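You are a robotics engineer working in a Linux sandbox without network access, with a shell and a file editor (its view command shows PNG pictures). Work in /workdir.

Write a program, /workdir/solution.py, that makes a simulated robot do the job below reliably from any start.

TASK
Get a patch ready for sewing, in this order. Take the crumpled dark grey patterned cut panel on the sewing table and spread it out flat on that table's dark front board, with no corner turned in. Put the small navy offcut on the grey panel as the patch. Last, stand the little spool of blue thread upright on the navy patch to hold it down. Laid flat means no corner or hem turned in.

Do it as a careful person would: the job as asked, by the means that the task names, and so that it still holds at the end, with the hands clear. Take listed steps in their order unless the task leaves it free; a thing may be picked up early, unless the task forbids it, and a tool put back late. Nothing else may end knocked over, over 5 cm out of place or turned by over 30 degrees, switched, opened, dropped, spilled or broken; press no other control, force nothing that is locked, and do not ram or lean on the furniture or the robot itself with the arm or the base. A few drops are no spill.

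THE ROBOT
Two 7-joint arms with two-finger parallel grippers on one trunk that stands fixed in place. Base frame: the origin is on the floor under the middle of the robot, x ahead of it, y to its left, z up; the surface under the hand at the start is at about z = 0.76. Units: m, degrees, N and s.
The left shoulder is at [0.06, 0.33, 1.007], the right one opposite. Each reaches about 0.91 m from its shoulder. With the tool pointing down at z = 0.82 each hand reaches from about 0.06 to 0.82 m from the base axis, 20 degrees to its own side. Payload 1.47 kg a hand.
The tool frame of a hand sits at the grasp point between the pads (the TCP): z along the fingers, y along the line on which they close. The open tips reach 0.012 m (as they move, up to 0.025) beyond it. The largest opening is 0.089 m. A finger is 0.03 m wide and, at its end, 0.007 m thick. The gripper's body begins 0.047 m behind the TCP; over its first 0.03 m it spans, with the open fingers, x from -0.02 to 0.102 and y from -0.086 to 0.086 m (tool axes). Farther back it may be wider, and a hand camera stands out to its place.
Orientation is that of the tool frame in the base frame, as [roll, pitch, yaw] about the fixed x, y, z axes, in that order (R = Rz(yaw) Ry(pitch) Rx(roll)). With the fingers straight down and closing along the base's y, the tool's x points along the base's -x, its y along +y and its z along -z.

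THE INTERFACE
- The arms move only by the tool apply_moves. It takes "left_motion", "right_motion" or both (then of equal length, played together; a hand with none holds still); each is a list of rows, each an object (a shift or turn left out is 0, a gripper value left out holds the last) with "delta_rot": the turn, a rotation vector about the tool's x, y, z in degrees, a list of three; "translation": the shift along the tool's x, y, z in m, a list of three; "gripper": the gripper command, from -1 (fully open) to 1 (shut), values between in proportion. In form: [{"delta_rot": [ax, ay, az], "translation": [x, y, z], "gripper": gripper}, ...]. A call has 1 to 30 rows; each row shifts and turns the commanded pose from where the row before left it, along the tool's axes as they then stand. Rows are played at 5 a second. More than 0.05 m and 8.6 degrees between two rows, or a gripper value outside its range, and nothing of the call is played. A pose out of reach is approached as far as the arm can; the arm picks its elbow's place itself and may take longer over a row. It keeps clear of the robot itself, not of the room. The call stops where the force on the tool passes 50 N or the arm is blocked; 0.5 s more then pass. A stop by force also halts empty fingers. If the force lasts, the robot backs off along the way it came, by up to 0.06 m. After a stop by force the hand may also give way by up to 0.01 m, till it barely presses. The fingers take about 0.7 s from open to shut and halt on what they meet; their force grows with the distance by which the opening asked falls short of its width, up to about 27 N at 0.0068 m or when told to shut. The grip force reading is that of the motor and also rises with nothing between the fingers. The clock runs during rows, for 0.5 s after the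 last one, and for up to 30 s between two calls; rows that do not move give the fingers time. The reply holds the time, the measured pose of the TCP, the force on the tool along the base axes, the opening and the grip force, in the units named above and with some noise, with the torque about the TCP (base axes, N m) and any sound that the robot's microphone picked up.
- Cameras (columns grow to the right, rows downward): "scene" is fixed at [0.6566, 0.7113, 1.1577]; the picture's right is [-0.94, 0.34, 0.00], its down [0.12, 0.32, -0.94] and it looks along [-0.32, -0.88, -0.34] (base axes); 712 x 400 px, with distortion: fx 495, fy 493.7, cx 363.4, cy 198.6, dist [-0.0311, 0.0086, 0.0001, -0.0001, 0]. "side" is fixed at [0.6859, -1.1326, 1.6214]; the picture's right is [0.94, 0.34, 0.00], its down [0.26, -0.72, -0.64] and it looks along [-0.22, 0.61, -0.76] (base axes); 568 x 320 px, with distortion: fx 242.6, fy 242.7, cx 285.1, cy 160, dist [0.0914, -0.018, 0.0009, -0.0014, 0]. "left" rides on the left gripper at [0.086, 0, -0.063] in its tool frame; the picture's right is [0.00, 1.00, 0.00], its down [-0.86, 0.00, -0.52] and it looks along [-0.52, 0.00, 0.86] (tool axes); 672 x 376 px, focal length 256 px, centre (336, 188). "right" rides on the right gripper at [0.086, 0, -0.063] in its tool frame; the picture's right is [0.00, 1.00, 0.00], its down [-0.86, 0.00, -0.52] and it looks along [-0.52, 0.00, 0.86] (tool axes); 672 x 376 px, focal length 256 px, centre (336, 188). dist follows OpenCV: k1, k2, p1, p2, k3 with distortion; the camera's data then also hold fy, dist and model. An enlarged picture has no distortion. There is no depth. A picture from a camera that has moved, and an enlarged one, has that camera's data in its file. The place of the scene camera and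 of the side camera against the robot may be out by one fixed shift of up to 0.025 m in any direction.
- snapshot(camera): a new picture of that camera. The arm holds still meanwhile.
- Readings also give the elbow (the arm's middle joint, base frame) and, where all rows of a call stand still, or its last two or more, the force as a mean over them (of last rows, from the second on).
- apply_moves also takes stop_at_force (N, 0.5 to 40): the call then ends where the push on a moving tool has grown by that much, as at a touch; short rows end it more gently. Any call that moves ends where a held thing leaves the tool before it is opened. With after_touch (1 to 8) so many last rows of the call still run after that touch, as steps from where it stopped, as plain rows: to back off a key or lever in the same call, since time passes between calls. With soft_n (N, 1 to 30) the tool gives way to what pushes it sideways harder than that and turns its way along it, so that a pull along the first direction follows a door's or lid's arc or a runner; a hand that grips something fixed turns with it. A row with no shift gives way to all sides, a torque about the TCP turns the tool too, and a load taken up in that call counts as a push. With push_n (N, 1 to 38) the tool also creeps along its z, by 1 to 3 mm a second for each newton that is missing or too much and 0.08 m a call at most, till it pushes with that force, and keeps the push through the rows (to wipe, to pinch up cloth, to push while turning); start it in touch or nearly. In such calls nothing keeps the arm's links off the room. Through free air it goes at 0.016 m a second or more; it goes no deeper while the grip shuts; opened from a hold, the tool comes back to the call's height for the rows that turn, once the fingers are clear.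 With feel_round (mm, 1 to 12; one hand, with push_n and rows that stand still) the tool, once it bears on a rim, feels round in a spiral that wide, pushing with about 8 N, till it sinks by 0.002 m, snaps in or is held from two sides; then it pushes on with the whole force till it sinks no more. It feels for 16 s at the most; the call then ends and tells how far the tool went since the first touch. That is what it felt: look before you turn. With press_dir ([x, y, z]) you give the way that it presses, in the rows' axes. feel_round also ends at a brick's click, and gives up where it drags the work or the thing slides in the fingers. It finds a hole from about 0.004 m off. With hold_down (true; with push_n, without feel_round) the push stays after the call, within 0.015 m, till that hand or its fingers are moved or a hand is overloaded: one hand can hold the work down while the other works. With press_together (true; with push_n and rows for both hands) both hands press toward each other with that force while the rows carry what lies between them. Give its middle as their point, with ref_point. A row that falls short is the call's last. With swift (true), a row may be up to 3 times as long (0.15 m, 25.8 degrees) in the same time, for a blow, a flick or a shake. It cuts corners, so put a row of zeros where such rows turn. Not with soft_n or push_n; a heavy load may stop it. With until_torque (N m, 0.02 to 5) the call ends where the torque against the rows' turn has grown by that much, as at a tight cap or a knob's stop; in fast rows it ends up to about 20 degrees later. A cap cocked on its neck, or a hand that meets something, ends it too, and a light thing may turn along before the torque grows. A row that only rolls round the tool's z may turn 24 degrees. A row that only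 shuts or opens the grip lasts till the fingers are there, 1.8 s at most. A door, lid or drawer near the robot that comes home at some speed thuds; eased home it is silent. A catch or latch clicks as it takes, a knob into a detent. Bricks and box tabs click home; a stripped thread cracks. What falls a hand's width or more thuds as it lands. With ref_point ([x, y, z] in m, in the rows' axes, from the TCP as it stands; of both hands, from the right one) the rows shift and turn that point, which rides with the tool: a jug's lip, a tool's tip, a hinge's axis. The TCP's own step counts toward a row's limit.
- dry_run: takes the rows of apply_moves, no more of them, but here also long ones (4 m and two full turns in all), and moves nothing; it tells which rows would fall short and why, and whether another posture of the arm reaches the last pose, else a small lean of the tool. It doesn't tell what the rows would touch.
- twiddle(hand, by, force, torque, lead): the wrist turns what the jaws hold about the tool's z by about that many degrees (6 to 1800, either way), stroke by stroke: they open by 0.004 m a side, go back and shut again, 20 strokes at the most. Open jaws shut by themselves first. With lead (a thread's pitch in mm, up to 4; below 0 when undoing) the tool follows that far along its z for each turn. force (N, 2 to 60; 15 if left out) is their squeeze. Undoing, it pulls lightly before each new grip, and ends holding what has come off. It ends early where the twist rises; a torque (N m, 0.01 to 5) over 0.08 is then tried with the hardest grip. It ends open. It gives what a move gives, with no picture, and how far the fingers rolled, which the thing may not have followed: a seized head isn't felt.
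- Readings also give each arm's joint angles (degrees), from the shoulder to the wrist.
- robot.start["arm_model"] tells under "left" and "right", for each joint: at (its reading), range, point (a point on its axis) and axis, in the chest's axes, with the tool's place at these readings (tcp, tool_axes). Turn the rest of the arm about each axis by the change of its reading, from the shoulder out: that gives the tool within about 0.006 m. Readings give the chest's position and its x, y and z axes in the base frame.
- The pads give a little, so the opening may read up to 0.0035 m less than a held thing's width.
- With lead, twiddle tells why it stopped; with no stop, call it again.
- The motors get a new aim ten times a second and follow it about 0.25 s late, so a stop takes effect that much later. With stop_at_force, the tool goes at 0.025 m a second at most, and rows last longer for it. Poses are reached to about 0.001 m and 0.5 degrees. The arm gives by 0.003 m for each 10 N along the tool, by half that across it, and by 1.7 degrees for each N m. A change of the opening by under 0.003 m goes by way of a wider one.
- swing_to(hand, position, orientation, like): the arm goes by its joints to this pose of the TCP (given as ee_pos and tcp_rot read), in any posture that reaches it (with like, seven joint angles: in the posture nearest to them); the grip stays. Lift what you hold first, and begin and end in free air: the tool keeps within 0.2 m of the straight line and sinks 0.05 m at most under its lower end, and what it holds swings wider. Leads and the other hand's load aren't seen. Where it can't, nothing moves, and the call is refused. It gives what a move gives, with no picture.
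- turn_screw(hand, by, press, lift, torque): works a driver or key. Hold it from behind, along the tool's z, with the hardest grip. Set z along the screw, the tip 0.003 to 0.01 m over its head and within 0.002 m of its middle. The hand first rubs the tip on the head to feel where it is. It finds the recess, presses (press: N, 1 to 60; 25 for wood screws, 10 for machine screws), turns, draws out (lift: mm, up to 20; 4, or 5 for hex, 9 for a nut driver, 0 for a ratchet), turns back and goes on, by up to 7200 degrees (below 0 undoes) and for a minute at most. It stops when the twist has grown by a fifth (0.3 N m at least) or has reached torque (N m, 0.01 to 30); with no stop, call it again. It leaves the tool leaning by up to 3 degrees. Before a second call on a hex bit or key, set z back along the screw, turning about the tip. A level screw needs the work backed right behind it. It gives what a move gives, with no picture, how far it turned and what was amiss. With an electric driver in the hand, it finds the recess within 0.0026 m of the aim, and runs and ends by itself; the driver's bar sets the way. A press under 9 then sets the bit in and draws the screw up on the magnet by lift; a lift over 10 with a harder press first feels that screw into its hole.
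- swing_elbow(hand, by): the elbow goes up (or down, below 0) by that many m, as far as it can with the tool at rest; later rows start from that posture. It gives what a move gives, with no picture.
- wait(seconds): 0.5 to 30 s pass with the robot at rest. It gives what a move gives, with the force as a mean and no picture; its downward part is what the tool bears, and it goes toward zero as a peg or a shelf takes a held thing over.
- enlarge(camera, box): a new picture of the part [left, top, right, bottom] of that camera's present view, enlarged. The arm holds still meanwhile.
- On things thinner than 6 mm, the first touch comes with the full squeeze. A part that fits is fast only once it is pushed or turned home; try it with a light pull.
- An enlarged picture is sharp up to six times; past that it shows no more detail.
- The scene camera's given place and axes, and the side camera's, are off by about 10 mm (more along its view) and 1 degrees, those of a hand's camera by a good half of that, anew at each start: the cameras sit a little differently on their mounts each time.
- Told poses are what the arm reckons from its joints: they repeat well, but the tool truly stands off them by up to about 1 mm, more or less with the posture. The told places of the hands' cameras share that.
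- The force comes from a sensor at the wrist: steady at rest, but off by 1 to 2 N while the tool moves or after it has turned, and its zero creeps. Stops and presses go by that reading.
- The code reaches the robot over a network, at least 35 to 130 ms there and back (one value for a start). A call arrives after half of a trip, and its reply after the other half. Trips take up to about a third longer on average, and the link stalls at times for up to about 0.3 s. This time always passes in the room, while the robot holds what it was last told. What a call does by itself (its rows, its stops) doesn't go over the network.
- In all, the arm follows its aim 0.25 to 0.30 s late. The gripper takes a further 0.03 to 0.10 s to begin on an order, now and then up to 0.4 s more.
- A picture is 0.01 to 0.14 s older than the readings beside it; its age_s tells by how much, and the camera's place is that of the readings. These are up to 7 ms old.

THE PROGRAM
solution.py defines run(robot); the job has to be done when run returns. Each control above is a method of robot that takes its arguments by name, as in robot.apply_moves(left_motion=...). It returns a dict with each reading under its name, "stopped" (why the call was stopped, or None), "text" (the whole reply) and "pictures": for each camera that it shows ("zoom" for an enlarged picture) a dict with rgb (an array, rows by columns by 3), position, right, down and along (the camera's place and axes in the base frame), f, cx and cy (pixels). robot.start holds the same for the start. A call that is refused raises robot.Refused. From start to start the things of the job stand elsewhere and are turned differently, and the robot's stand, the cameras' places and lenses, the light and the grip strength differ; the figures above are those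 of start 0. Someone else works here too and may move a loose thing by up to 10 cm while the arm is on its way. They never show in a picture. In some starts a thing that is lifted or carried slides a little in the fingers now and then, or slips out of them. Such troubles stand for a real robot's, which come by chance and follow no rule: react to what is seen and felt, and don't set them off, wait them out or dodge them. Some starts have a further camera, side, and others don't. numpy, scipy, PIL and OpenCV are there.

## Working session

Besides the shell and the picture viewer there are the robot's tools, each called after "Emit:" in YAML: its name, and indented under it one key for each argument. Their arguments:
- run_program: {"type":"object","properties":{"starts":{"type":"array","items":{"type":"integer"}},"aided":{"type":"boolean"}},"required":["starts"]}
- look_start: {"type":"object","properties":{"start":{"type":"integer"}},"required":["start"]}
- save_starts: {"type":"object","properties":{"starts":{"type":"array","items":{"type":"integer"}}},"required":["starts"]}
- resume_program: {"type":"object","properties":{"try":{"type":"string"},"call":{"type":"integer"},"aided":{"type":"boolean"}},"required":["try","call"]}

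Start 0 reads:
t: 0.0
left_ee_pos: [0.4613, 0.0349, 1.0076]
left_tcp_rot: [180.0, 0.0, -180.0]
left_wrist_force: [0.0, 0.0, 0.0]
left_moment: [0.0, 0.0, 0.0]
left_finger_gap: 0.0889
left_grasp_force: 0.1
left_joint angles: [24.7, 4.2, 12.0, 105.4, -0.9, 70.6, -143.0]
left_elbow: [0.1209, 0.2899, 1.2951]
right_ee_pos: [0.3777, -0.2676, 1.07]
right_tcp_rot: [-180.0, 0.1, -180.0]
right_wrist_force: [0.0, 0.0, 0.0]
right_moment: [0.0, 0.0, 0.0]
right_finger_gap: 0.0889
right_grasp_force: 0.1
right_joint angles: [72.8, -45.6, -40.8, 126.2, -27.8, 91.3, -139.0]
right_elbow: [0.0389, -0.5139, 1.2398]
chest position: [0.0001, 0.0, 1.0069]
chest axes: [[1.0, -0.0002, 0.0], [0.0002, 1.0, 0.0], [0.0, 0.0, 1.0]]
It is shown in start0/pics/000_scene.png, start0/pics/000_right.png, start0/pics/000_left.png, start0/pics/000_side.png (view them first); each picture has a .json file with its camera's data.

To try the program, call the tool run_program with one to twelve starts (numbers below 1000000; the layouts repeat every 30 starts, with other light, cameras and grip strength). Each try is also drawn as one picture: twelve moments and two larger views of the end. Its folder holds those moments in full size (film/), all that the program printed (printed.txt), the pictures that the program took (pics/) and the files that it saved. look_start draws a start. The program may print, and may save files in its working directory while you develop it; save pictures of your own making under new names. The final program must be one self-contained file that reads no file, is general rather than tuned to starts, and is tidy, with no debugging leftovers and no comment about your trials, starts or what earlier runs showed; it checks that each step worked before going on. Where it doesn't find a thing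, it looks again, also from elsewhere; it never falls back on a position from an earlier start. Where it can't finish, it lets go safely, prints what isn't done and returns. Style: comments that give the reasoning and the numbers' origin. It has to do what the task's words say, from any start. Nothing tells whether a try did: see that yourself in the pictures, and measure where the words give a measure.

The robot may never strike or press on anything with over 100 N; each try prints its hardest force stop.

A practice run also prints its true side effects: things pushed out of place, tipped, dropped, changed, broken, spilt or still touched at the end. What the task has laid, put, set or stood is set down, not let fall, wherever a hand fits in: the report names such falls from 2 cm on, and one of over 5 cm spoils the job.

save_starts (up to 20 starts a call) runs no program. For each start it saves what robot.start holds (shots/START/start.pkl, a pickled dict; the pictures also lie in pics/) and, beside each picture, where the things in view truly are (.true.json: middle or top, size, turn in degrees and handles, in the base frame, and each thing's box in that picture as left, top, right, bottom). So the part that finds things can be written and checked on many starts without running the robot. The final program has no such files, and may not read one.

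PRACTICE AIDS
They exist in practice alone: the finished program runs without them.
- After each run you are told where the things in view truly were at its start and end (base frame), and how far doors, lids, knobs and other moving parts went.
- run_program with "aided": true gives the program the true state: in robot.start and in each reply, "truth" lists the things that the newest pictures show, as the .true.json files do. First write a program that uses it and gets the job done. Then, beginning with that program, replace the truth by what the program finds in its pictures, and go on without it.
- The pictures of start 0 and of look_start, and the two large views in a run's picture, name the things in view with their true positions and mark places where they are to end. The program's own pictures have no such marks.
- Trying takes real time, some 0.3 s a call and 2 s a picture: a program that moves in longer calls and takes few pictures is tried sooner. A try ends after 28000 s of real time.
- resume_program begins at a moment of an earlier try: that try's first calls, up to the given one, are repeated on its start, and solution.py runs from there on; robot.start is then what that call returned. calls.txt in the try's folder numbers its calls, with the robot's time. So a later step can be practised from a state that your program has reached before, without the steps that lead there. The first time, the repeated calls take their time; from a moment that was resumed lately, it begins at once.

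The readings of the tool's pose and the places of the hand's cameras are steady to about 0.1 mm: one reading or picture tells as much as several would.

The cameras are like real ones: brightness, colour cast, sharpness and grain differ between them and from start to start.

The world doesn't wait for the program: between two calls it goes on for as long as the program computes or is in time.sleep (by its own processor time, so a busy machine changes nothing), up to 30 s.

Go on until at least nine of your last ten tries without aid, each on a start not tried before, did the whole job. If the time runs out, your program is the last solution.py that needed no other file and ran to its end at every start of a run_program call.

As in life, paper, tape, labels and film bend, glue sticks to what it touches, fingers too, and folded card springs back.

```bash
cd /workdir; ls -laR . | head -50; cat start0/pics/*.json; nproc; free -g; python3 -c "import sys, numpy, scipy, cv2, PIL; print(sys.version, numpy.__version__, scipy.__version__, cv2.__version__)"; pip list 2>/dev/null
```

```text
.:
total 16
drwxr-xr-x  4 agent agent 4096 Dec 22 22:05 .
drwxr-xr-x 22 root  root  4096 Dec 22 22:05 ..
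drwxr-xr-x  2 agent agent 4096 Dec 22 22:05 pics
drwxr-xr-x  3 agent agent 4096 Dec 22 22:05 start0

./pics:
total 8
drwxr-xr-x 2 agent agent 4096 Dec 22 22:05 .
drwxr-xr-x 4 agent agent 4096 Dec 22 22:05 ..

./start0:
total 12
drwxr-xr-x 3 agent agent 4096 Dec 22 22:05 .
drwxr-xr-x 4 agent agent 4096 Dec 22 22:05 ..
drwxr-xr-x 2 agent agent 4096 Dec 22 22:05 pics

./start0/pics:
total 1528
drwxr-xr-x 2 agent agent   4096 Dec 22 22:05 .
drwxr-xr-x 3 agent agent   4096 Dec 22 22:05 ..
-rw-r--r-- 1 agent agent    194 Jan  1  1970 000_left.json
-rw-r--r-- 1 agent agent 402666 Jan  1  1970 000_left.png
-rw-r--r-- 1 agent agent    194 Jan  1  1970 000_right.json
-rw-r--r-- 1 agent agent 393754 Jan  1  1970 000_right.png
-rw-r--r-- 1 agent agent    277 Jan  1  1970 000_scene.json
-rw-r--r-- 1 agent agent 429583 Jan  1  1970 000_scene.png
-rw-r--r-- 1 agent agent    275 Jan  1  1970 000_side.json
-rw-r--r-- 1 agent agent 304238 Jan  1  1970 000_side.png
{"position": [0.3749, 0.0354, 1.0714], "right": [0.001, 1.0, 0.0016], "down": [0.8558, -0.0017, 0.5173], "along": [0.5173, 0.0008, -0.8558], "f": 256.2, "cx": 336.0, "cy": 188.0, "age_s": 0.053}{"position": [0.2906, -0.2674, 1.1335], "right": [0.0014, 1.0, 0.0022], "down": [0.855, -0.0023, 0.5186], "along": [0.5186, 0.0011, -0.855], "f": 256.2, "cx": 336.0, "cy": 188.0, "age_s": 0.032}{"position": [0.6566, 0.7113, 1.1577], "right": [-0.9389, 0.3442, 0.0], "down": [0.1159, 0.3162, -0.9416], "along": [-0.3241, -0.8841, -0.3368], "f": 495.0, "cx": 363.4, "cy": 198.6, "fy": 493.7, "dist": [-0.0311, 0.0086, 0.0001, -0.0001, 0], "model": "radial", "age_s": 0.112}{"position": [0.6859, -1.1326, 1.6214], "right": [0.9411, 0.3381, 0.0], "down": [0.2585, -0.7194, -0.6447], "along": [-0.218, 0.6067, -0.7644], "f": 242.6, "cx": 285.1, "cy":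 160.0, "fy": 242.7, "dist": [0.0914, -0.018, 0.0009, -0.0014, 0], "model": "radial", "age_s": 0.067}2
               total        used        free      shared  buff/cache   available
Mem:               3           0           3           0           0           3
Swap:              0           0           0
3.13.15 (main, Aug  5 2026, 12:25:43) [GCC 15.3.0] 2.3.5 1.16.1 4.12.0
```

View /workdir/start0/pics/000_scene.png

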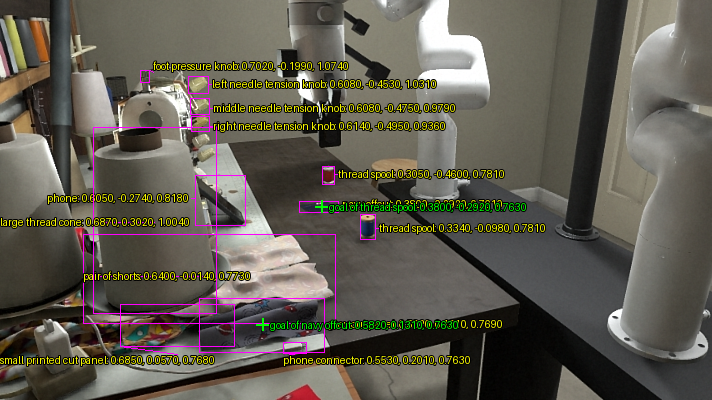

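View /workdir/start0/pics/000_right.png

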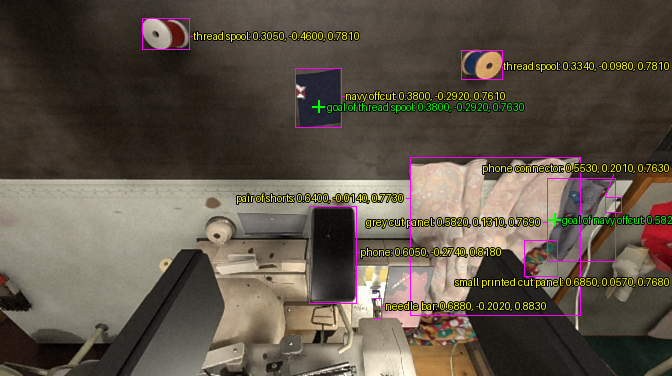

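View /workdir/start0/pics/000_left.png

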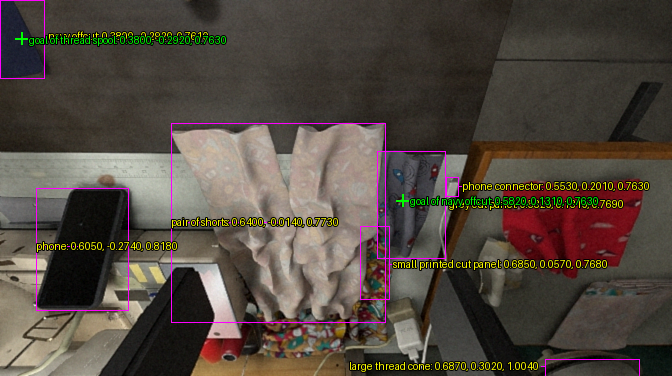

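View /workdir/start0/pics/000_side.png

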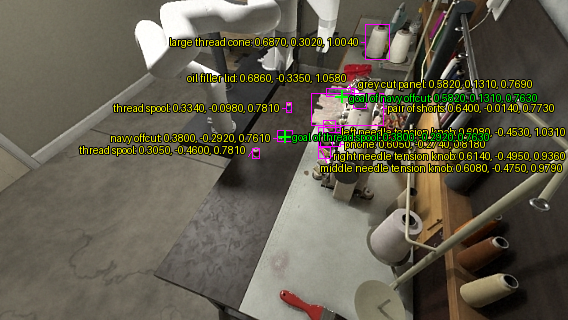

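Emit:
save_starts:
  starts: [0,1,2,3,4,5,6,7,8,9,10,11,12,13,14,15,16,17,18,19]

```text
shots/0: start.pkl, pics/000_scene.true.json, pics/000_right.true.json, pics/000_left.true.json, pics/000_side.true.json
shots/1: start.pkl, pics/000_scene.true.json, pics/000_right.true.json, pics/000_left.true.json, pics/000_side.true.json
shots/2: start.pkl, pics/000_scene.true.json, pics/000_right.true.json, pics/000_left.true.json, pics/000_side.true.json
shots/3: start.pkl, pics/000_scene.true.json, pics/000_right.true.json, pics/000_left.true.json, pics/000_side.true.json
shots/4: start.pkl, pics/000_scene.true.json, pics/000_right.true.json, pics/000_left.true.json, pics/000_side.true.json
shots/5: start.pkl, pics/000_scene.true.json, pics/000_right.true.json, pics/000_left.true.json, pics/000_side.true.json
shots/6: start.pkl, pics/000_scene.true.json, pics/000_right.true.json, pics/000_left.true.json, pics/000_side.true.json
shots/7: start.pkl, pics/000_scene.true.json, pics/000_right.true.json, pics/000_left.true.json, pics/000_side.true.json
shots/8: start.pkl, pics/000_scene.true.json, pics/000_right.true.json, pics/000_left.true.json, pics/000_side.true.json
shots/9: start.pkl, pics/000_scene.true.json, pics/000_right.true.json, pics/000_left.true.json, pics/000_side.true.json
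shots/10: start.pkl, pics/000_scene.true.json, pics/000_right.true.json, pics/000_left.true.json, pics/000_side.true.json
shots/11: start.pkl, pics/000_scene.true.json, pics/000_right.true.json, pics/000_left.true.json, pics/000_side.true.json
shots/12: start.pkl, pics/000_scene.true.json, pics/000_right.true.json, pics/000_left.true.json, pics/000_side.true.json
shots/13: start.pkl, pics/000_scene.true.json, pics/000_right.true.json, pics/000_left.true.json, pics/000_side.true.json
shots/14: start.pkl, pics/000_scene.true.json, pics/000_right.true.json, pics/000_left.true.json, pics/000_side.true.json
shots/15: start.pkl, pics/000_scene.true.json, pics/000_right.true.json, pics/000_left.true.json, pics/000_side.true.json
shots/16: start.pkl, pics/000_scene.true.json, pics/000_right.true.json, pics/000_left.true.json, pics/000_side.true.json
shots/17: start.pkl, pics/000_scene.true.json, pics/000_right.true.json, pics/000_left.true.json, pics/000_side.true.json
shots/18: start.pkl, pics/000_scene.true.json, pics/000_right.true.json, pics/000_left.true.json, pics/000_side.true.json
shots/19: start.pkl, pics/000_scene.true.json, pics/000_right.true.json, pics/000_left.true.json, pics/000_side.true.json
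```

```bash
cd /workdir; ls shots/0 shots/0/pics; cat shots/0/pics/000_scene.true.json; echo; python3 -c "
import pickle
d=pickle.load(open('shots/0/start.pkl','rb'))
for k,v in d.items():
    if k=='pictures':
        for c,p in v.items(): print(c,{a:(b.shape if a=='rgb' else b) for a,b in p.items()})
    else: print(k,repr(v))
"
```

```text
shots/0:
pics
start.pkl

shots/0/pics:
000_left.json
000_left.png
000_left.true.json
000_right.json
000_right.png
000_right.true.json
000_scene.json
000_scene.png
000_scene.true.json
000_side.json
000_side.png
000_side.true.json
{"time_s": 0.0, "things": [{"name": "grey cut panel", "centre": [0.582, 0.131, 0.769], "corners": [[0.665, 0.165, 0.761], [0.505, 0.182, 0.76], [0.5, 0.08, 0.76], [0.653, 0.084, 0.76]], "top_z": 0.787, "own_corners": [[0.505, 0.182, 0.76], [0.5, 0.08, 0.76], [0.653, 0.084, 0.76], [0.665, 0.165, 0.761]], "lies_open": 0.59, "box": [199, 298, 324, 352]}, {"name": "dark front board", "top": [0.355, -0.41, 0.76], "size": [1.16, 0.27], "yaw": -90.0}, {"name": "navy offcut", "centre": [0.38, -0.292, 0.761], "corners": [[0.418, -0.321, 0.76], [0.41, -0.263, 0.767], [0.341, -0.264, 0.76], [0.349, -0.323, 0.761]], "top_z": 0.767, "own_corners": [[0.341, -0.264, 0.76], [0.349, -0.323, 0.761], [0.418, -0.321, 0.76], [0.41, -0.263, 0.767]], "lies_open": 1.0, "box": [299, 201, 338, 212]}, {"name": "thread spool", "centre": [0.334, -0.098, 0.781], "size": [0.028, 0.028, 0.043], "yaw": -67.0, "tilt": 0, "foot_top_z": [0.76, 0.803], "box": [360, 214, 375, 239]}, {"name": "left needle tension knob", "centre": [0.608, -0.453, 1.031], "handles": [[0.6, -0.451, 1.035]], "moves": "turns", "axis": [0.86, -0.2, -0.46], "pivot": [0.621, -0.456, 1.023], "now": 90.0, "shut_open": [0.0, 180.0], "box": [188, 76, 208, 93]}, {"name": "pair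 of shorts", "centre": [0.64, -0.014, 0.773], "corners": [[0.81, -0.078, 0.792], [0.812, 0.074, 0.778], [0.463, 0.1, 0.762], [0.475, -0.155, 0.763]], "top_z": 0.801, "own_corners": [[0.463, 0.1, 0.762], [0.475, -0.155, 0.763], [0.81, -0.078, 0.792], [0.812, 0.074, 0.778]], "lies_open": 0.67, "neck": [0.807, -0.004, 0.768], "box": [83, 234, 335, 323]}, {"name": "phone connector", "centre": [0.553, 0.201, 0.763], "size": [0.012, 0.007, 0.022], "yaw": -90.0, "tilt": 90, "foot_top_z": [0.76, 0.767], "box": [283, 342, 306, 353]}, {"name": "oil filler lid", "centre": [0.686, -0.335, 1.058], "handles": [[0.667, -0.335, 1.059]], "moves": "turns", "axis": [0.0, 1.0, 0.0], "pivot": [0.706, -0.335, 1.058], "now": -0.0, "shut_open": [0.0, 110.0]}, {"name": "middle needle tension knob", "centre": [0.608, -0.475, 0.979], "handles": [[0.6, -0.473, 0.983]], "moves": "turns", "axis": [0.86, -0.2, -0.46], "pivot": [0.621, -0.478, 0.972], "now": 90.0, "shut_open": [0.0, 180.0], "box": [190, 98, 209, 114]}, {"name": "small printed cut panel", "centre": [0.685, 0.057, 0.768], "corners": [[0.755, 0.014, 0.761], [0.756, 0.137, 0.773], [0.62, 0.119, 0.786], [0.602, 0.006, 0.76]], "top_z": 0.791, "own_corners": [[0.616, 0.111, 0.791], [0.602, 0.006, 0.76], [0.755, 0.014, 0.761], [0.756, 0.137, 0.773]], "lies_open": 0.6, "box": [120, 304, 234, 346]}, {"name": "foot pressure knob", "centre": [0.702, -0.199, 1.074], "handles": [[0.702, -0.199, 1.072]], "moves": "turns", "axis": [0.0, 0.0, -1.0], "pivot": [0.702, -0.199, 1.082], "now": 90.0, "shut_open": [0.0, 180.0], "box": [140, 70, 149, 82]}, {"name": "phone", "centre": [0.605, -0.274, 0.818], "size": [0.072, 0.01, 0.149], "yaw": 90.0, "tilt": 137, "foot_top_z": [0.76, 0.877], "box": [195, 175, 245, 225]}, {"name": "large thread cone", "centre":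 [0.687, 0.302, 1.004], "size": [0.094, 0.094, 0.145], "yaw": -90.0, "tilt": 0, "foot_top_z": [0.932, 1.077], "box": [93, 127, 216, 313]}, {"name": "needle bar", "centre": [0.688, -0.202, 0.883], "moves": "slides", "axis": [0.0, 0.0, -1.0], "now": 0.0, "shut_open": [0.0, 0.018]}, {"name": "right needle tension knob", "centre": [0.614, -0.495, 0.936], "handles": [[0.605, -0.493, 0.941]], "moves": "turns", "axis": [0.86, -0.2, -0.46], "pivot": [0.629, -0.498, 0.928], "now": 90.0, "shut_open": [0.0, 180.0], "box": [191, 116, 209, 131]}, {"name": "thread spool", "centre": [0.305, -0.46, 0.781], "size": [0.028, 0.028, 0.043], "yaw": -90.0, "tilt": 0, "foot_top_z": [0.76, 0.803], "box": [322, 166, 334, 184]}]}
stopped None
text 't: 0.0\nleft_ee_pos: [0.4613, 0.0349, 1.0076]\nleft_tcp_rot: [180.0, 0.0, -180.0]\nleft_wrist_force: [0.0, 0.0, 0.0]\nleft_moment: [0.0, 0.0, 0.0]\nleft_finger_gap: 0.0889\nleft_grasp_force: 0.1\nleft_joint angles: [24.7, 4.2, 12.0, 105.4, -0.9, 70.6, -143.0]\nleft_elbow: [0.1209, 0.2899, 1.2951]\nright_ee_pos: [0.3777, -0.2676, 1.07]\nright_tcp_rot: [-180.0, 0.1, -180.0]\nright_wrist_force: [0.0, 0.0, 0.0]\nright_moment: [0.0, 0.0, 0.0]\nright_finger_gap: 0.0889\nright_grasp_force: 0.1\nright_joint angles: [72.8, -45.6, -40.8, 126.2, -27.8, 91.3, -139.0]\nright_elbow: [0.0389, -0.5139, 1.2398]\nchest position: [0.0001, 0.0, 1.0069]\nchest axes: [[1.0, -0.0002, 0.0], [0.0002, 1.0, 0.0], [0.0, 0.0, 1.0]]'
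t 0.0
left_ee_pos [0.4613, 0.0349, 1.0076]
left_tcp_rot [180.0, 0.0, -180.0]
left_wrist_force [0.0, 0.0, 0.0]
left_moment [0.0, 0.0, 0.0]
left_finger_gap 0.0889
left_grasp_force 0.1
left_joint angles [24.7, 4.2, 12.0, 105.4, -0.9, 70.6, -143.0]
left_elbow [0.1209, 0.2899, 1.2951]
right_ee_pos [0.3777, -0.2676, 1.07]
right_tcp_rot [-180.0, 0.1, -180.0]
right_wrist_force [0.0, 0.0, 0.0]
right_moment [0.0, 0.0, 0.0]
right_finger_gap 0.0889
right_grasp_force 0.1
right_joint angles [72.8, -45.6, -40.8, 126.2, -27.8, 91.3, -139.0]
right_elbow [0.0389, -0.5139, 1.2398]
chest position [0.0001, 0.0, 1.0069]
chest axes [[1.0, -0.0002, 0.0], [0.0002, 1.0, 0.0], [0.0, 0.0, 1.0]]
scene {'position': array([0.6566, 0.7113, 1.1577]), 'right': array([-0.9389,  0.3442,  0.    ]), 'down': array([ 0.1159,  0.3162, -0.9416]), 'along': array([-0.3241, -0.8841, -0.3368]), 'f': 495.0, 'cx': 363.4, 'cy': 198.6, 'fy': 493.7, 'dist': array([-0.0311,  0.0086,  0.0001, -0.0001,  0.    ]), 'model': 'radial', 'age_s': 0.112, 'rgb': (400, 712, 3)}
right {'position': array([ 0.2906, -0.2674,  1.1335]), 'right': array([0.0014, 1.    , 0.0022]), 'down': array([ 0.855 , -0.0023,  0.5186]), 'along': array([ 0.5186,  0.0011, -0.855 ]), 'f': 256.2, 'cx': 336.0, 'cy': 188.0, 'age_s': 0.032, 'rgb': (376, 672, 3)}
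left {'position': array([0.3749, 0.0354, 1.0714]), 'right': array([0.001 , 1.    , 0.0016]), 'down': array([ 0.8558, -0.0017,  0.5173]), 'along': array([ 5.173e-01,  8.000e-04, -8.558e-01]), 'f': 256.2, 'cx': 336.0, 'cy': 188.0, 'age_s': 0.053, 'rgb': (376, 672, 3)}
side {'position': array([ 0.6859, -1.1326,  1.6214]), 'right': array([0.9411, 0.3381, 0.    ]), 'down': array([ 0.2585, -0.7194, -0.6447]), 'along': array([-0.218 ,  0.6067, -0.7644]), 'f': 242.6, 'cx': 285.1, 'cy': 160.0, 'fy': 242.7, 'dist': array([ 0.0914, -0.018 ,  0.0009, -0.0014,  0.    ]), 'model': 'radial', 'age_s': 0.067, 'rgb': (320, 568, 3)}
arm_model {'left': {'at': [24.73, 4.17, 11.95, 105.37, -0.89, 70.56, -143.03], 'range': [[-175.0, 175.0], [-116.0, 118.0], [-175.0, 175.0], [-3.0, 181.0], [-175.0, 175.0], [-95.0, 178.0], [-175.0, 175.0]], 'point': [[0.06, 0.33, 0.0], [0.06, 0.33, 0.0], [0.0794, 0.3211, 0.2922], [0.1213, 0.2898, 0.2885], [0.4008, 0.0811, 0.2475], [0.4008, 0.0811, 0.2475], [0.4615, 0.0354, 0.1505]], 'axis': [[0.0, 0.0, -1.0], [0.4184, 0.9083, 0.0], [-0.0661, 0.0304, -0.9973], [0.5969, 0.8022, -0.0151], [-0.7534, 0.5669, 0.333], [0.6011, 0.7991, -0.0004], [0.0004, 0.0002, 1.0]], 'slides': [False, False, False, False, False, False, False], 'tcp': [0.4614, 0.0353, 0.0007], 'tool_axes': [[-1.0, -0.0003, 0.0004], [-0.0003, 1.0, -0.0002], [-0.0004, -0.0002, -1.0]]}, 'right': {'at': [72.77, -45.62, -40.76, 126.24, -27.84, 91.26, -139.02], 'range': [[-175.0, 175.0], [-116.0, 118.0], [-175.0, 175.0], [-3.0, 181.0], [-175.0, 175.0], [-95.0, 178.0], [-175.0, 175.0]], 'point': [[0.06, -0.33, 0.0], [0.06, -0.33, 0.0], [-0.002, -0.53, 0.2049], [0.039, -0.5136, 0.2334], [0.3199, -0.3173, 0.3098], [0.3199, -0.3173, 0.3098], [0.3774, -0.2674, 0.2129]], 'axis': [[0.0, 0.0, 1.0], [-0.9551, 0.2961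, 0.0], [-0.2116, -0.6826, 0.6995], [-0.5883, 0.6605, 0.4666], [0.7546, 0.6558, 0.0232], [-0.6559, 0.7548, -0.0004], [0.0011, 0.0004, -1.0]], 'slides': [False, False, False, False, False, False, False], 'tcp': [0.3776, -0.2674, 0.0631], 'tool_axes': [[-1.0, -0.0001, -0.0011], [-0.0001, 1.0, 0.0004], [0.0011, 0.0004, -1.0]]}}
```

Emit:
save_starts:
  starts: [20,21,22,23,24,25,26,27,28,29,30,31,32,33,34,35,36,37,38,39]

```text
shots/20: start.pkl, pics/000_scene.true.json, pics/000_right.true.json, pics/000_left.true.json, pics/000_side.true.json
shots/21: start.pkl, pics/000_scene.true.json, pics/000_right.true.json, pics/000_left.true.json, pics/000_side.true.json
shots/22: start.pkl, pics/000_scene.true.json, pics/000_right.true.json, pics/000_left.true.json, pics/000_side.true.json
shots/23: start.pkl, pics/000_scene.true.json, pics/000_right.true.json, pics/000_left.true.json, pics/000_side.true.json
shots/24: start.pkl, pics/000_scene.true.json, pics/000_right.true.json, pics/000_left.true.json, pics/000_side.true.json
shots/25: start.pkl, pics/000_scene.true.json, pics/000_right.true.json, pics/000_left.true.json, pics/000_side.true.json
shots/26: start.pkl, pics/000_scene.true.json, pics/000_right.true.json, pics/000_left.true.json, pics/000_side.true.json
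shots/27: start.pkl, pics/000_scene.true.json, pics/000_right.true.json, pics/000_left.true.json, pics/000_side.true.json
shots/28: start.pkl, pics/000_scene.true.json, pics/000_right.true.json, pics/000_left.true.json, pics/000_side.true.json
shots/29: start.pkl, pics/000_scene.true.json, pics/000_right.true.json, pics/000_left.true.json, pics/000_side.true.json
shots/30: start.pkl, pics/000_scene.true.json, pics/000_right.true.json, pics/000_left.true.json, pics/000_side.true.json
shots/31: start.pkl, pics/000_scene.true.json, pics/000_right.true.json, pics/000_left.true.json, pics/000_side.true.json
shots/32: start.pkl, pics/000_scene.true.json, pics/000_right.true.json, pics/000_left.true.json, pics/000_side.true.json
shots/33: start.pkl, pics/000_scene.true.json, pics/000_right.true.json, pics/000_left.true.json, pics/000_side.true.json
shots/34: start.pkl, pics/000_scene.true.json, pics/000_right.true.json, pics/000_left.true.json, pics/000_side.true.json
shots/35: start.pkl, pics/000_scene.true.json, pics/000_right.true.json, pics/000_left.true.json, pics/000_side.true.json
shots/36: start.pkl, pics/000_scene.true.json, pics/000_right.true.json, pics/000_left.true.json, pics/000_side.true.json
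shots/37: start.pkl, pics/000_scene.true.json, pics/000_right.true.json, pics/000_left.true.json, pics/000_side.true.json
shots/38: start.pkl, pics/000_scene.true.json, pics/000_right.true.json, pics/000_left.true.json, pics/000_side.true.json
shots/39: start.pkl, pics/000_scene.true.json, pics/000_right.true.json, pics/000_left.true.json, pics/000_side.true.json
```

```bash
cd /workdir; mkdir -p dev; cat > dev/tab.py <<'E'
import pickle,json,glob,numpy as np
def things(s):
    T={}
    for f in sorted(glob.glob(f'/workdir/shots/{s}/pics/*.true.json')):
        for t in json.load(open(f))['things']:
            k=t['name']+str(t.get('centre',''))
            T[k]=t
    return list(T.values())
if __name__=='__main__':
  for s in range(40):
    d=pickle.load(open(f'shots/{s}/start.pkl','rb'))
    T=things(s)
    print(s,list(d['pictures']),d['left_ee_pos'],d['right_ee_pos'],d['chest position'], d['arm_model']['left']['point'][0])
    for t in T:
        if t['name']=='grey cut panel': print('   G',t['centre'],t['own_corners'],t['top_z'],t['lies_open'])
    print('   ',[(t['name'][:6],t.get('centre',t.get('top')),t.get('lies_open',t.get('yaw'))) for t in T if t['name'] in('navy offcut','thread spool','dark front board','pair of shorts')])
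E
python3 dev/tab.py
```

```text
0 ['scene', 'right', 'left', 'side'] [0.4613, 0.0349, 1.0076] [0.3777, -0.2676, 1.07] [0.0001, 0.0, 1.0069] [0.06, 0.33, 0.0]
   G [0.582, 0.131, 0.769] [[0.505, 0.182, 0.76], [0.5, 0.08, 0.76], [0.653, 0.084, 0.76], [0.665, 0.165, 0.761]] 0.787 0.59
    [('dark f', [0.355, -0.41, 0.76], -90.0), ('navy o', [0.38, -0.292, 0.761], 1.0), ('thread', [0.334, -0.098, 0.781], -67.0), ('pair o', [0.64, -0.014, 0.773], 0.67), ('thread', [0.305, -0.46, 0.781], -90.0)]
1 ['scene', 'right', 'left', 'side'] [0.3908, 0.0297, 1.0738] [0.4366, -0.307, 1.0013] [-0.0001, -0.0001, 1.007] [0.06, 0.33, 0.0]
   G [0.632, 0.131, 0.769] [[0.555, 0.182, 0.76], [0.55, 0.08, 0.76], [0.703, 0.084, 0.76], [0.715, 0.165, 0.761]] 0.787 0.59
    [('dark f', [0.405, -0.41, 0.76], -90.0), ('navy o', [0.43, -0.292, 0.761], 1.0), ('thread', [0.284, -0.229, 0.781], 150.0), ('thread', [0.324, -0.36, 0.781], -90.0)]
2 ['scene', 'right', 'left', 'side'] [0.5228, -0.019, 1.0034] [0.4235, -0.366, 1.0473] [-0.0, 0.0001, 1.0069] [0.06, 0.33, 0.0]
   G [0.632, 0.081, 0.769] [[0.555, 0.132, 0.76], [0.55, 0.03, 0.76], [0.703, 0.034, 0.76], [0.715, 0.115, 0.761]] 0.787 0.59
    [('dark f', [0.405, -0.46, 0.76], -90.0), ('navy o', [0.43, -0.342, 0.761], 1.0), ('thread', [0.518, -0.39, 0.781], -134.0), ('thread', [0.355, -0.353, 0.781], -90.0), ('pair o', [0.69, -0.064, 0.773], 0.67)]
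3 ['scene', 'right', 'left', 'side'] [0.3876, 0.055, 1.0915] [0.4227, -0.325, 1.058] [-0.0001, 0.0, 1.0072] [0.06, 0.33, 0.0]
   G [0.582, 0.131, 0.769] [[0.505, 0.182, 0.76], [0.5, 0.08, 0.76], [0.653, 0.084, 0.76], [0.665, 0.165, 0.761]] 0.787 0.59
    [('dark f', [0.355, -0.41, 0.76], -90.0), ('navy o', [0.38, -0.292, 0.761], 1.0), ('thread', [0.368, -0.223, 0.781], -114.0), ('thread', [0.305, -0.225, 0.781], -90.0)]
4 ['scene', 'right', 'left', 'side'] [0.4404, 0.1413, 1.0115] [0.4507, -0.2166, 0.9916] [0.0001, -0.0, 1.0068] [0.06, 0.33, 0.0]
   G [0.582, 0.281, 0.769] [[0.505, 0.332, 0.76], [0.5, 0.23, 0.76], [0.653, 0.234, 0.76], [0.665, 0.315, 0.761]] 0.787 0.59
    [('dark f', [0.355, -0.26, 0.76], -90.0), ('navy o', [0.38, -0.142, 0.761], 1.0), ('thread', [0.492, -0.312, 0.781], 175.0), ('thread', [0.305, -0.381, 0.781], -90.0)]
5 ['scene', 'right', 'left', 'side'] [0.3886, 0.0457, 1.0911] [0.4255, -0.3228, 1.0231] [0.0, -0.0001, 1.0073] [0.06, 0.33, 0.0]
   G [0.632, 0.131, 0.769] [[0.555, 0.182, 0.76], [0.55, 0.08, 0.76], [0.703, 0.084, 0.76], [0.715, 0.165, 0.761]] 0.787 0.59
    [('dark f', [0.405, -0.41, 0.76], -90.0), ('navy o', [0.43, -0.292, 0.761], 1.0), ('thread', [0.35, -0.331, 0.781], 94.0), ('thread', [0.516, -0.36, 0.781], -90.0)]
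6 ['scene', 'right', 'left', 'side'] [0.4605, 0.0465, 0.9977] [0.4393, -0.3467, 1.011] [-0.0, 0.0001, 1.0071] [0.06, 0.33, 0.0]
   G [0.682, 0.081, 0.769] [[0.605, 0.132, 0.76], [0.6, 0.03, 0.76], [0.753, 0.034, 0.76], [0.765, 0.115, 0.761]] 0.787 0.59
    [('dark f', [0.455, -0.46, 0.76], -90.0), ('navy o', [0.48, -0.342, 0.761], 1.0), ('thread', [0.405, -0.112, 0.781], -24.0), ('thread', [0.405, -0.446, 0.781], -90.0), ('pair o', [0.74, -0.064, 0.773], 0.67)]
7 ['scene', 'right', 'left', 'side'] [0.4548, 0.0877, 1.0051] [0.4827, -0.4075, 1.0087] [0.0001, 0.0001, 1.0071] [0.06, 0.33, 0.0]
   G [0.632, 0.131, 0.769] [[0.555, 0.182, 0.76], [0.55, 0.08, 0.76], [0.703, 0.084, 0.76], [0.715, 0.165, 0.761]] 0.787 0.59
    [('dark f', [0.405, -0.41, 0.76], -90.0), ('navy o', [0.43, -0.292, 0.761], 1.0), ('thread', [0.279, -0.098, 0.781], 59.0), ('thread', [0.355, -0.202, 0.781], -90.0)]
8 ['scene', 'right', 'left', 'side'] [0.4794, 0.1136, 1.0418] [0.3786, -0.2659, 1.0883] [-0.0, -0.0001, 1.007] [0.06, 0.33, 0.0]
   G [0.632, 0.131, 0.769] [[0.555, 0.182, 0.76], [0.55, 0.08, 0.76], [0.703, 0.084, 0.76], [0.715, 0.165, 0.761]] 0.787 0.59
    [('dark f', [0.405, -0.41, 0.76], -90.0), ('navy o', [0.43, -0.292, 0.761], 1.0), ('thread', [0.34, -0.117, 0.781], -11.0), ('thread', [0.355, -0.174, 0.781], -90.0), ('pair o', [0.69, -0.014, 0.773], 0.67)]
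9 ['scene', 'right', 'left', 'side'] [0.4628, 0.0141, 1.0168] [0.4074, -0.3191, 1.0421] [0.0, 0.0, 1.007] [0.06, 0.33, 0.0]
   G [0.632, 0.081, 0.769] [[0.555, 0.132, 0.76], [0.55, 0.03, 0.76], [0.703, 0.034, 0.76], [0.715, 0.115, 0.761]] 0.787 0.59
    [('dark f', [0.405, -0.46, 0.76], -90.0), ('navy o', [0.43, -0.342, 0.761], 1.0), ('thread', [0.358, -0.161, 0.781], -137.0), ('pair o', [0.69, -0.064, 0.773], 0.67), ('thread', [0.355, -0.553, 0.781], -90.0)]
10 ['scene', 'right', 'left', 'side'] [0.4371, 0.1506, 1.0581] [0.414, -0.2074, 1.0431] [-0.0, -0.0, 1.007] [0.06, 0.33, 0.0]
   G [0.632, 0.131, 0.769] [[0.555, 0.182, 0.76], [0.55, 0.08, 0.76], [0.703, 0.084, 0.76], [0.715, 0.165, 0.761]] 0.787 0.59
    [('dark f', [0.405, -0.41, 0.76], -90.0), ('navy o', [0.43, -0.292, 0.761], 1.0), ('thread', [0.333, 0.031, 0.781], 34.0), ('thread', [0.355, -0.25, 0.781], -90.0)]
11 ['scene', 'right', 'left', 'side'] [0.4625, 0.0236, 1.0519] [0.4606, -0.4133, 0.9963] [-0.0001, 0.0002, 1.007] [0.06, 0.33, 0.0]
   G [0.582, 0.131, 0.769] [[0.505, 0.182, 0.76], [0.5, 0.08, 0.76], [0.653, 0.084, 0.76], [0.665, 0.165, 0.761]] 0.787 0.59
    [('dark f', [0.355, -0.41, 0.76], -90.0), ('navy o', [0.38, -0.292, 0.761], 1.0), ('thread', [0.269, -0.181, 0.781], -74.0), ('thread', [0.405, -0.36, 0.781], -90.0), ('pair o', [0.64, -0.014, 0.773], 0.67)]
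12 ['scene', 'right', 'left', 'side'] [0.435, 0.158, 1.0338] [0.4222, -0.19, 1.0466] [-0.0001, -0.0, 1.007] [0.06, 0.33, 0.0]
   G [0.632, 0.181, 0.769] [[0.555, 0.232, 0.76], [0.55, 0.13, 0.76], [0.703, 0.134, 0.76], [0.715, 0.215, 0.761]] 0.787 0.59
    [('dark f', [0.405, -0.36, 0.76], -90.0), ('navy o', [0.43, -0.242, 0.761], 1.0), ('thread', [0.295, -0.014, 0.781], 95.0), ('thread', [0.355, -0.16, 0.781], -90.0)]
13 ['scene', 'right', 'left', 'side'] [0.388, 0.0532, 1.1002] [0.3929, -0.2444, 1.0677] [-0.0002, -0.0, 1.0072] [0.06, 0.33, 0.0]
   G [0.632, 0.181, 0.769] [[0.555, 0.232, 0.76], [0.55, 0.13, 0.76], [0.703, 0.134, 0.76], [0.715, 0.215, 0.761]] 0.787 0.59
    [('dark f', [0.405, -0.36, 0.76], -90.0), ('navy o', [0.43, -0.242, 0.761], 1.0), ('thread', [0.484, -0.375, 0.781], 67.0), ('thread', [0.355, -0.342, 0.781], -90.0)]
14 ['scene', 'right', 'left', 'side'] [0.4455, 0.1238, 1.0228] [0.4296, -0.17, 1.0135] [-0.0001, 0.0, 1.007] [0.06, 0.33, 0.0]
   G [0.582, 0.181, 0.769] [[0.505, 0.232, 0.76], [0.5, 0.13, 0.76], [0.653, 0.134, 0.76], [0.665, 0.215, 0.761]] 0.787 0.59
    [('dark f', [0.355, -0.36, 0.76], -90.0), ('navy o', [0.38, -0.242, 0.761], 1.0), ('thread', [0.268, 0.167, 0.781], -129.0), ('thread', [0.305, -0.17, 0.781], -90.0), ('pair o', [0.64, 0.036, 0.773], 0.67)]
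15 ['scene', 'right', 'left', 'side'] [0.4576, 0.0702, 1.0] [0.463, -0.443, 1.0027] [0.0002, 0.0, 1.007] [0.06, 0.33, 0.0]
   G [0.632, 0.081, 0.769] [[0.555, 0.132, 0.76], [0.55, 0.03, 0.76], [0.703, 0.034, 0.76], [0.715, 0.115, 0.761]] 0.787 0.59
    [('dark f', [0.405, -0.46, 0.76], -90.0), ('navy o', [0.43, -0.342, 0.761], 1.0), ('thread', [0.501, -0.274, 0.781], 168.0), ('thread', [0.413, -0.41, 0.781], -90.0)]
16 ['scene', 'right', 'left', 'side'] [0.4621, -0.0264, 1.0728] [0.3582, -0.4243, 1.1001] [0.0001, 0.0001, 1.0069] [0.06, 0.33, 0.0]
   G [0.582, 0.131, 0.769] [[0.505, 0.182, 0.76], [0.5, 0.08, 0.76], [0.653, 0.084, 0.76], [0.665, 0.165, 0.761]] 0.787 0.59
    [('dark f', [0.355, -0.41, 0.76], -90.0), ('navy o', [0.38, -0.292, 0.761], 1.0), ('thread', [0.362, -0.595, 0.781], -123.0), ('thread', [0.305, -0.509, 0.781], -90.0), ('pair o', [0.64, -0.014, 0.773], 0.67)]
17 ['scene', 'right', 'left', 'side'] [0.4961, 0.0152, 0.9969] [0.3677, -0.2817, 1.0767] [0.0001, 0.0001, 1.007] [0.06, 0.33, 0.0]
   G [0.682, 0.081, 0.769] [[0.605, 0.132, 0.76], [0.6, 0.03, 0.76], [0.753, 0.034, 0.76], [0.765, 0.115, 0.761]] 0.787 0.59
    [('dark f', [0.455, -0.46, 0.76], -90.0), ('navy o', [0.48, -0.342, 0.761], 1.0), ('thread', [0.57, -0.411, 0.781], 8.0), ('pair o', [0.74, -0.064, 0.773], 0.67), ('thread', [0.504, -0.41, 0.781], -90.0)]
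18 ['scene', 'right', 'left', 'side'] [0.5087, 0.0129, 1.0328] [0.3726, -0.2739, 1.0687] [-0.0002, 0.0, 1.0071] [0.06, 0.33, 0.0]
   G [0.632, 0.131, 0.769] [[0.555, 0.182, 0.76], [0.55, 0.08, 0.76], [0.703, 0.084, 0.76], [0.715, 0.165, 0.761]] 0.787 0.59
    [('dark f', [0.405, -0.41, 0.76], -90.0), ('navy o', [0.43, -0.292, 0.761], 1.0), ('thread', [0.499, -0.366, 0.781], -53.0), ('thread', [0.355, -0.395, 0.781], -90.0), ('pair o', [0.69, -0.014, 0.773], 0.67)]
19 ['scene', 'right', 'left', 'side'] [0.3798, 0.0954, 1.0889] [0.3854, -0.256, 1.0584] [0.0002, -0.0001, 1.0069] [0.06, 0.33, 0.0]
   G [0.632, 0.131, 0.769] [[0.555, 0.182, 0.76], [0.55, 0.08, 0.76], [0.703, 0.084, 0.76], [0.715, 0.165, 0.761]] 0.787 0.59
    [('dark f', [0.405, -0.41, 0.76], -90.0), ('navy o', [0.43, -0.292, 0.761], 1.0), ('thread', [0.49, 0.177, 0.781], -88.0), ('thread', [0.355, -0.168, 0.781], -90.0)]
20 ['scene', 'right', 'left', 'side'] [0.4521, 0.101, 0.9998] [0.3891, -0.2504, 1.0478] [0.0001, 0.0001, 1.007] [0.06, 0.33, 0.0]
   G [0.632, 0.181, 0.769] [[0.555, 0.232, 0.76], [0.55, 0.13, 0.76], [0.703, 0.134, 0.76], [0.715, 0.215, 0.761]] 0.787 0.59
    [('dark f', [0.405, -0.36, 0.76], -90.0), ('navy o', [0.43, -0.242, 0.761], 1.0), ('thread', [0.309, -0.177, 0.781], -104.0), ('thread', [0.355, -0.11, 0.781], -90.0), ('pair o', [0.69, 0.036, 0.773], 0.67)]
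21 ['scene', 'right', 'left', 'side'] [0.3706, 0.1261, 1.0716] [0.4108, -0.213, 1.03] [-0.0, 0.0002, 1.0072] [0.06, 0.33, 0.0]
   G [0.632, 0.231, 0.769] [[0.555, 0.282, 0.76], [0.55, 0.18, 0.76], [0.703, 0.184, 0.76], [0.715, 0.265, 0.761]] 0.787 0.59
    [('dark f', [0.405, -0.31, 0.76], -90.0), ('navy o', [0.43, -0.192, 0.761], 1.0), ('thread', [0.335, -0.201, 0.781], -117.0), ('thread', [0.279, -0.26, 0.781], -90.0)]
22 ['scene', 'right', 'left', 'side'] [0.4471, 0.1189, 1.0568] [0.4197, -0.3301, 1.0447] [-0.0001, 0.0001, 1.0069] [0.06, 0.33, 0.0]
   G [0.632, 0.181, 0.769] [[0.555, 0.232, 0.76], [0.55, 0.13, 0.76], [0.703, 0.134, 0.76], [0.715, 0.215, 0.761]] 0.787 0.59
    [('dark f', [0.405, -0.36, 0.76], -90.0), ('navy o', [0.43, -0.242, 0.761], 1.0), ('thread', [0.369, -0.225, 0.781], -17.0), ('thread', [0.355, -0.354, 0.781], -90.0)]
23 ['scene', 'right', 'left', 'side'] [0.4499, 0.1102, 1.0087] [0.3868, -0.3194, 1.0575] [-0.0, 0.0001, 1.0069] [0.06, 0.33, 0.0]
   G [0.582, 0.131, 0.769] [[0.505, 0.182, 0.76], [0.5, 0.08, 0.76], [0.653, 0.084, 0.76], [0.665, 0.165, 0.761]] 0.787 0.59
    [('dark f', [0.355, -0.41, 0.76], -90.0), ('navy o', [0.38, -0.292, 0.761], 1.0), ('thread', [0.407, -0.126, 0.781], -161.0), ('thread', [0.253, -0.36, 0.781], -90.0), ('pair o', [0.64, -0.014, 0.773], 0.67)]
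24 ['scene', 'right', 'left', 'side'] [0.5262, 0.0141, 1.0517] [0.4572, -0.398, 1.0068] [0.0001, 0.0001, 1.007] [0.06, 0.33, 0.0]
   G [0.632, 0.081, 0.769] [[0.555, 0.132, 0.76], [0.55, 0.03, 0.76], [0.703, 0.034, 0.76], [0.715, 0.115, 0.761]] 0.787 0.59
    [('dark f', [0.405, -0.46, 0.76], -90.0), ('navy o', [0.43, -0.342, 0.761], 1.0), ('thread', [0.342, -0.175, 0.781], 35.0), ('thread', [0.355, -0.506, 0.781], -90.0)]
25 ['scene', 'right', 'left', 'side'] [0.4565, 0.0718, 1.0401] [0.4052, -0.3812, 1.03] [0.0002, -0.0, 1.007] [0.06, 0.33, 0.0]
   G [0.582, 0.131, 0.769] [[0.505, 0.182, 0.76], [0.5, 0.08, 0.76], [0.653, 0.084, 0.76], [0.665, 0.165, 0.761]] 0.787 0.59
    [('dark f', [0.355, -0.41, 0.76], -90.0), ('navy o', [0.38, -0.292, 0.761], 1.0), ('thread', [0.456, -0.409, 0.781], -80.0), ('thread', [0.407, -0.36, 0.781], -90.0)]
26 ['scene', 'right', 'left', 'side'] [0.3897, 0.0383, 1.088] [0.3599, -0.2909, 1.0921] [0.0, -0.0001, 1.0069] [0.06, 0.33, 0.0]
   G [0.682, 0.131, 0.769] [[0.605, 0.182, 0.76], [0.6, 0.08, 0.76], [0.753, 0.084, 0.76], [0.765, 0.165, 0.761]] 0.787 0.59
    [('dark f', [0.455, -0.41, 0.76], -90.0), ('navy o', [0.48, -0.292, 0.761], 1.0), ('thread', [0.384, -0.327, 0.781], 141.0), ('thread', [0.405, -0.269, 0.781], -90.0)]
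27 ['scene', 'right', 'left', 'side'] [0.4846, 0.0755, 1.0935] [0.4205, -0.2812, 1.1001] [-0.0002, 0.0002, 1.007] [0.06, 0.33, 0.0]
   G [0.682, 0.131, 0.769] [[0.605, 0.182, 0.76], [0.6, 0.08, 0.76], [0.753, 0.084, 0.76], [0.765, 0.165, 0.761]] 0.787 0.59
    [('dark f', [0.455, -0.41, 0.76], -90.0), ('navy o', [0.48, -0.292, 0.761], 1.0), ('thread', [0.41, -0.353, 0.781], 141.0), ('thread', [0.588, -0.36, 0.781], -90.0), ('pair o', [0.74, -0.014, 0.773], 0.67)]
28 ['scene', 'right', 'left', 'side'] [0.4512, 0.1018, 1.0353] [0.371, -0.2762, 1.0702] [0.0, 0.0, 1.0069] [0.06, 0.33, 0.0]
   G [0.582, 0.181, 0.769] [[0.505, 0.232, 0.76], [0.5, 0.13, 0.76], [0.653, 0.134, 0.76], [0.665, 0.215, 0.761]] 0.787 0.59
    [('dark f', [0.355, -0.36, 0.76], -90.0), ('navy o', [0.38, -0.242, 0.761], 1.0), ('thread', [0.298, -0.168, 0.781], -160.0), ('thread', [0.305, -0.382, 0.781], -90.0), ('pair o', [0.64, 0.036, 0.773], 0.67)]
29 ['scene', 'right', 'left', 'side'] [0.454, 0.0894, 1.0167] [0.4013, -0.2305, 1.0788] [0.0001, 0.0002, 1.0069] [0.06, 0.33, 0.0]
   G [0.632, 0.181, 0.769] [[0.555, 0.232, 0.76], [0.55, 0.13, 0.76], [0.703, 0.134, 0.76], [0.715, 0.215, 0.761]] 0.787 0.59
    [('dark f', [0.405, -0.36, 0.76], -90.0), ('navy o', [0.43, -0.242, 0.761], 1.0), ('thread', [0.275, -0.271, 0.781], -150.0), ('pair o', [0.69, 0.036, 0.773], 0.67), ('thread', [0.355, -0.48, 0.781], -90.0)]
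30 ['scene', 'right', 'left', 'side'] [0.4571, 0.0718, 1.0025] [0.4409, -0.3566, 1.0749] [0.0, -0.0001, 1.0069] [0.06, 0.33, 0.0]
   G [0.582, 0.131, 0.769] [[0.505, 0.182, 0.76], [0.5, 0.08, 0.76], [0.653, 0.084, 0.76], [0.665, 0.165, 0.761]] 0.787 0.59
    [('dark f', [0.355, -0.41, 0.76], -90.0), ('navy o', [0.38, -0.292, 0.761], 1.0), ('thread', [0.334, -0.098, 0.781], -67.0), ('pair o', [0.64, -0.014, 0.773], 0.67)]
31 ['scene', 'right', 'left', 'side'] [0.3839, 0.0781, 1.0807] [0.4196, -0.3054, 1.0277] [-0.0001, -0.0001, 1.007] [0.06, 0.33, 0.0]
   G [0.632, 0.131, 0.769] [[0.555, 0.182, 0.76], [0.55, 0.08, 0.76], [0.703, 0.084, 0.76], [0.715, 0.165, 0.761]] 0.787 0.59
    [('dark f', [0.405, -0.41, 0.76], -90.0), ('navy o', [0.43, -0.292, 0.761], 1.0), ('thread', [0.284, -0.229, 0.781], 150.0), ('thread', [0.324, -0.36, 0.781], -90.0)]
32 ['scene', 'right', 'left', 'side'] [0.39, 0.0332, 1.0787] [0.4349, -0.4559, 1.0505] [0.0, 0.0, 1.007] [0.06, 0.33, 0.0]
   G [0.632, 0.081, 0.769] [[0.555, 0.132, 0.76], [0.55, 0.03, 0.76], [0.703, 0.034, 0.76], [0.715, 0.115, 0.761]] 0.787 0.59
    [('dark f', [0.405, -0.46, 0.76], -90.0), ('navy o', [0.43, -0.342, 0.761], 1.0), ('thread', [0.518, -0.39, 0.781], -135.0), ('thread', [0.355, -0.353, 0.781], -90.0)]
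33 ['scene', 'right', 'left', 'side'] [0.4606, 0.036, 1.012] [0.4991, -0.4357, 0.9967] [0.0002, -0.0001, 1.0071] [0.06, 0.33, 0.0]
   G [0.582, 0.131, 0.769] [[0.505, 0.182, 0.76], [0.5, 0.08, 0.76], [0.653, 0.084, 0.76], [0.665, 0.165, 0.761]] 0.787 0.59
    [('dark f', [0.355, -0.41, 0.76], -90.0), ('navy o', [0.38, -0.292, 0.761], 1.0), ('thread', [0.368, -0.223, 0.781], -114.0), ('pair o', [0.64, -0.014, 0.773], 0.67)]
34 ['scene', 'right', 'left', 'side'] [0.4436, 0.1286, 1.0468] [0.3505, -0.1748, 1.1001] [-0.0, 0.0001, 1.007] [0.06, 0.33, 0.0]
   G [0.582, 0.281, 0.769] [[0.505, 0.332, 0.76], [0.5, 0.23, 0.76], [0.653, 0.234, 0.76], [0.665, 0.315, 0.761]] 0.787 0.59
    [('dark f', [0.355, -0.26, 0.76], -90.0), ('navy o', [0.38, -0.142, 0.761], 1.0), ('thread', [0.492, -0.312, 0.781], 175.0), ('pair o', [0.64, 0.136, 0.773], 0.67), ('thread', [0.305, -0.381, 0.781], -90.0)]
35 ['scene', 'right', 'left', 'side'] [0.4612, 0.0435, 1.0039] [0.3819, -0.2609, 1.0876] [-0.0001, 0.0001, 1.0071] [0.06, 0.33, 0.0]
   G [0.632, 0.131, 0.769] [[0.555, 0.182, 0.76], [0.55, 0.08, 0.76], [0.703, 0.084, 0.76], [0.715, 0.165, 0.761]] 0.787 0.59
    [('dark f', [0.405, -0.41, 0.76], -90.0), ('navy o', [0.43, -0.292, 0.761], 1.0), ('thread', [0.35, -0.331, 0.781], 94.0), ('pair o', [0.69, -0.014, 0.773], 0.67), ('thread', [0.516, -0.36, 0.781], -90.0)]
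36 ['scene', 'right', 'left', 'side'] [0.3877, 0.0537, 1.0538] [0.4872, -0.322, 1.0453] [0.0001, -0.0001, 1.007] [0.06, 0.33, 0.0]
   G [0.682, 0.081, 0.769] [[0.605, 0.132, 0.76], [0.6, 0.03, 0.76], [0.753, 0.034, 0.76], [0.765, 0.115, 0.761]] 0.787 0.59
    [('dark f', [0.455, -0.46, 0.76], -90.0), ('navy o', [0.48, -0.342, 0.761], 1.0), ('thread', [0.405, -0.112, 0.781], -24.0), ('thread', [0.405, -0.446, 0.781], -90.0)]
37 ['scene', 'right', 'left', 'side'] [0.3772, 0.1074, 1.0931] [0.4314, -0.2809, 1.0237] [-0.0001, 0.0001, 1.007] [0.06, 0.33, 0.0]
   G [0.632, 0.131, 0.769] [[0.555, 0.182, 0.76], [0.55, 0.08, 0.76], [0.703, 0.084, 0.76], [0.715, 0.165, 0.761]] 0.787 0.59
    [('dark f', [0.405, -0.41, 0.76], -90.0), ('navy o', [0.43, -0.292, 0.761], 1.0), ('thread', [0.279, -0.098, 0.781], 59.0), ('thread', [0.355, -0.202, 0.781], -90.0)]
38 ['scene', 'right', 'left', 'side'] [0.5072, 0.0856, 1.048] [0.4205, -0.3291, 1.0445] [0.0, -0.0001, 1.0071] [0.06, 0.33, 0.0]
   G [0.632, 0.131, 0.769] [[0.555, 0.182, 0.76], [0.55, 0.08, 0.76], [0.703, 0.084, 0.76], [0.715, 0.165, 0.761]] 0.787 0.59
    [('dark f', [0.405, -0.41, 0.76], -90.0), ('navy o', [0.43, -0.292, 0.761], 1.0), ('thread', [0.34, -0.117, 0.781], -11.0), ('thread', [0.355, -0.174, 0.781], -90.0), ('pair o', [0.69, -0.014, 0.773], 0.67)]
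39 ['scene', 'right', 'left', 'side'] [0.4619, 0.0236, 1.0474] [0.4901, -0.4166, 1.0742] [-0.0, -0.0, 1.0069] [0.06, 0.33, 0.0]
   G [0.632, 0.081, 0.769] [[0.555, 0.132, 0.76], [0.55, 0.03, 0.76], [0.703, 0.034, 0.76], [0.715, 0.115, 0.761]] 0.787 0.59
    [('dark f', [0.405, -0.46, 0.76], -90.0), ('navy o', [0.43, -0.342, 0.761], 1.0), ('thread', [0.358, -0.161, 0.781], -137.0), ('thread', [0.355, -0.553, 0.781], -90.0)]
```

```bash
cd /workdir; cat > dev/mont.py <<'E'
import sys,cv2,numpy as np
def mont(files,out,cols=3,scale=1.0):
    ims=[]
    for f in files:
        im=cv2.imread(f) if isinstance(f,str) else f
        if scale!=1: im=cv2.resize(im,None,fx=scale,fy=scale,interpolation=cv2.INTER_AREA if scale<1 else cv2.INTER_CUBIC)
        if isinstance(f,str): cv2.putText(im,f[-28:],(4,14),0,0.45,(0,255,255),1)
        ims.append(im)
    h=max(i.shape[0] for i in ims);w=max(i.shape[1] for i in ims)
    rows=(len(ims)+cols-1)//cols
    M=np.zeros((rows*h,cols*w,3),np.uint8)
    for k,i in enumerate(ims): M[k//cols*h:k//cols*h+i.shape[0],k%cols*w:k%cols*w+i.shape[1]]=i
    cv2.imwrite(out,M)
if __name__=='__main__':
    mont(sys.argv[4:],sys.argv[1],int(sys.argv[2]),float(sys.argv[3]))
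E
python3 dev/mont.py /tmp/m.png 3 0.9 $(for s in 0 1 2 4 6 10 14 19 27; do echo shots/$s/pics/000_left.png; done)
python3 dev/mont.py /tmp/m2.png 3 0.85 $(for s in 0 1 2 4 6 10 14 19 27; do echo shots/$s/pics/000_scene.png; done)
```

```text
(no output)
```

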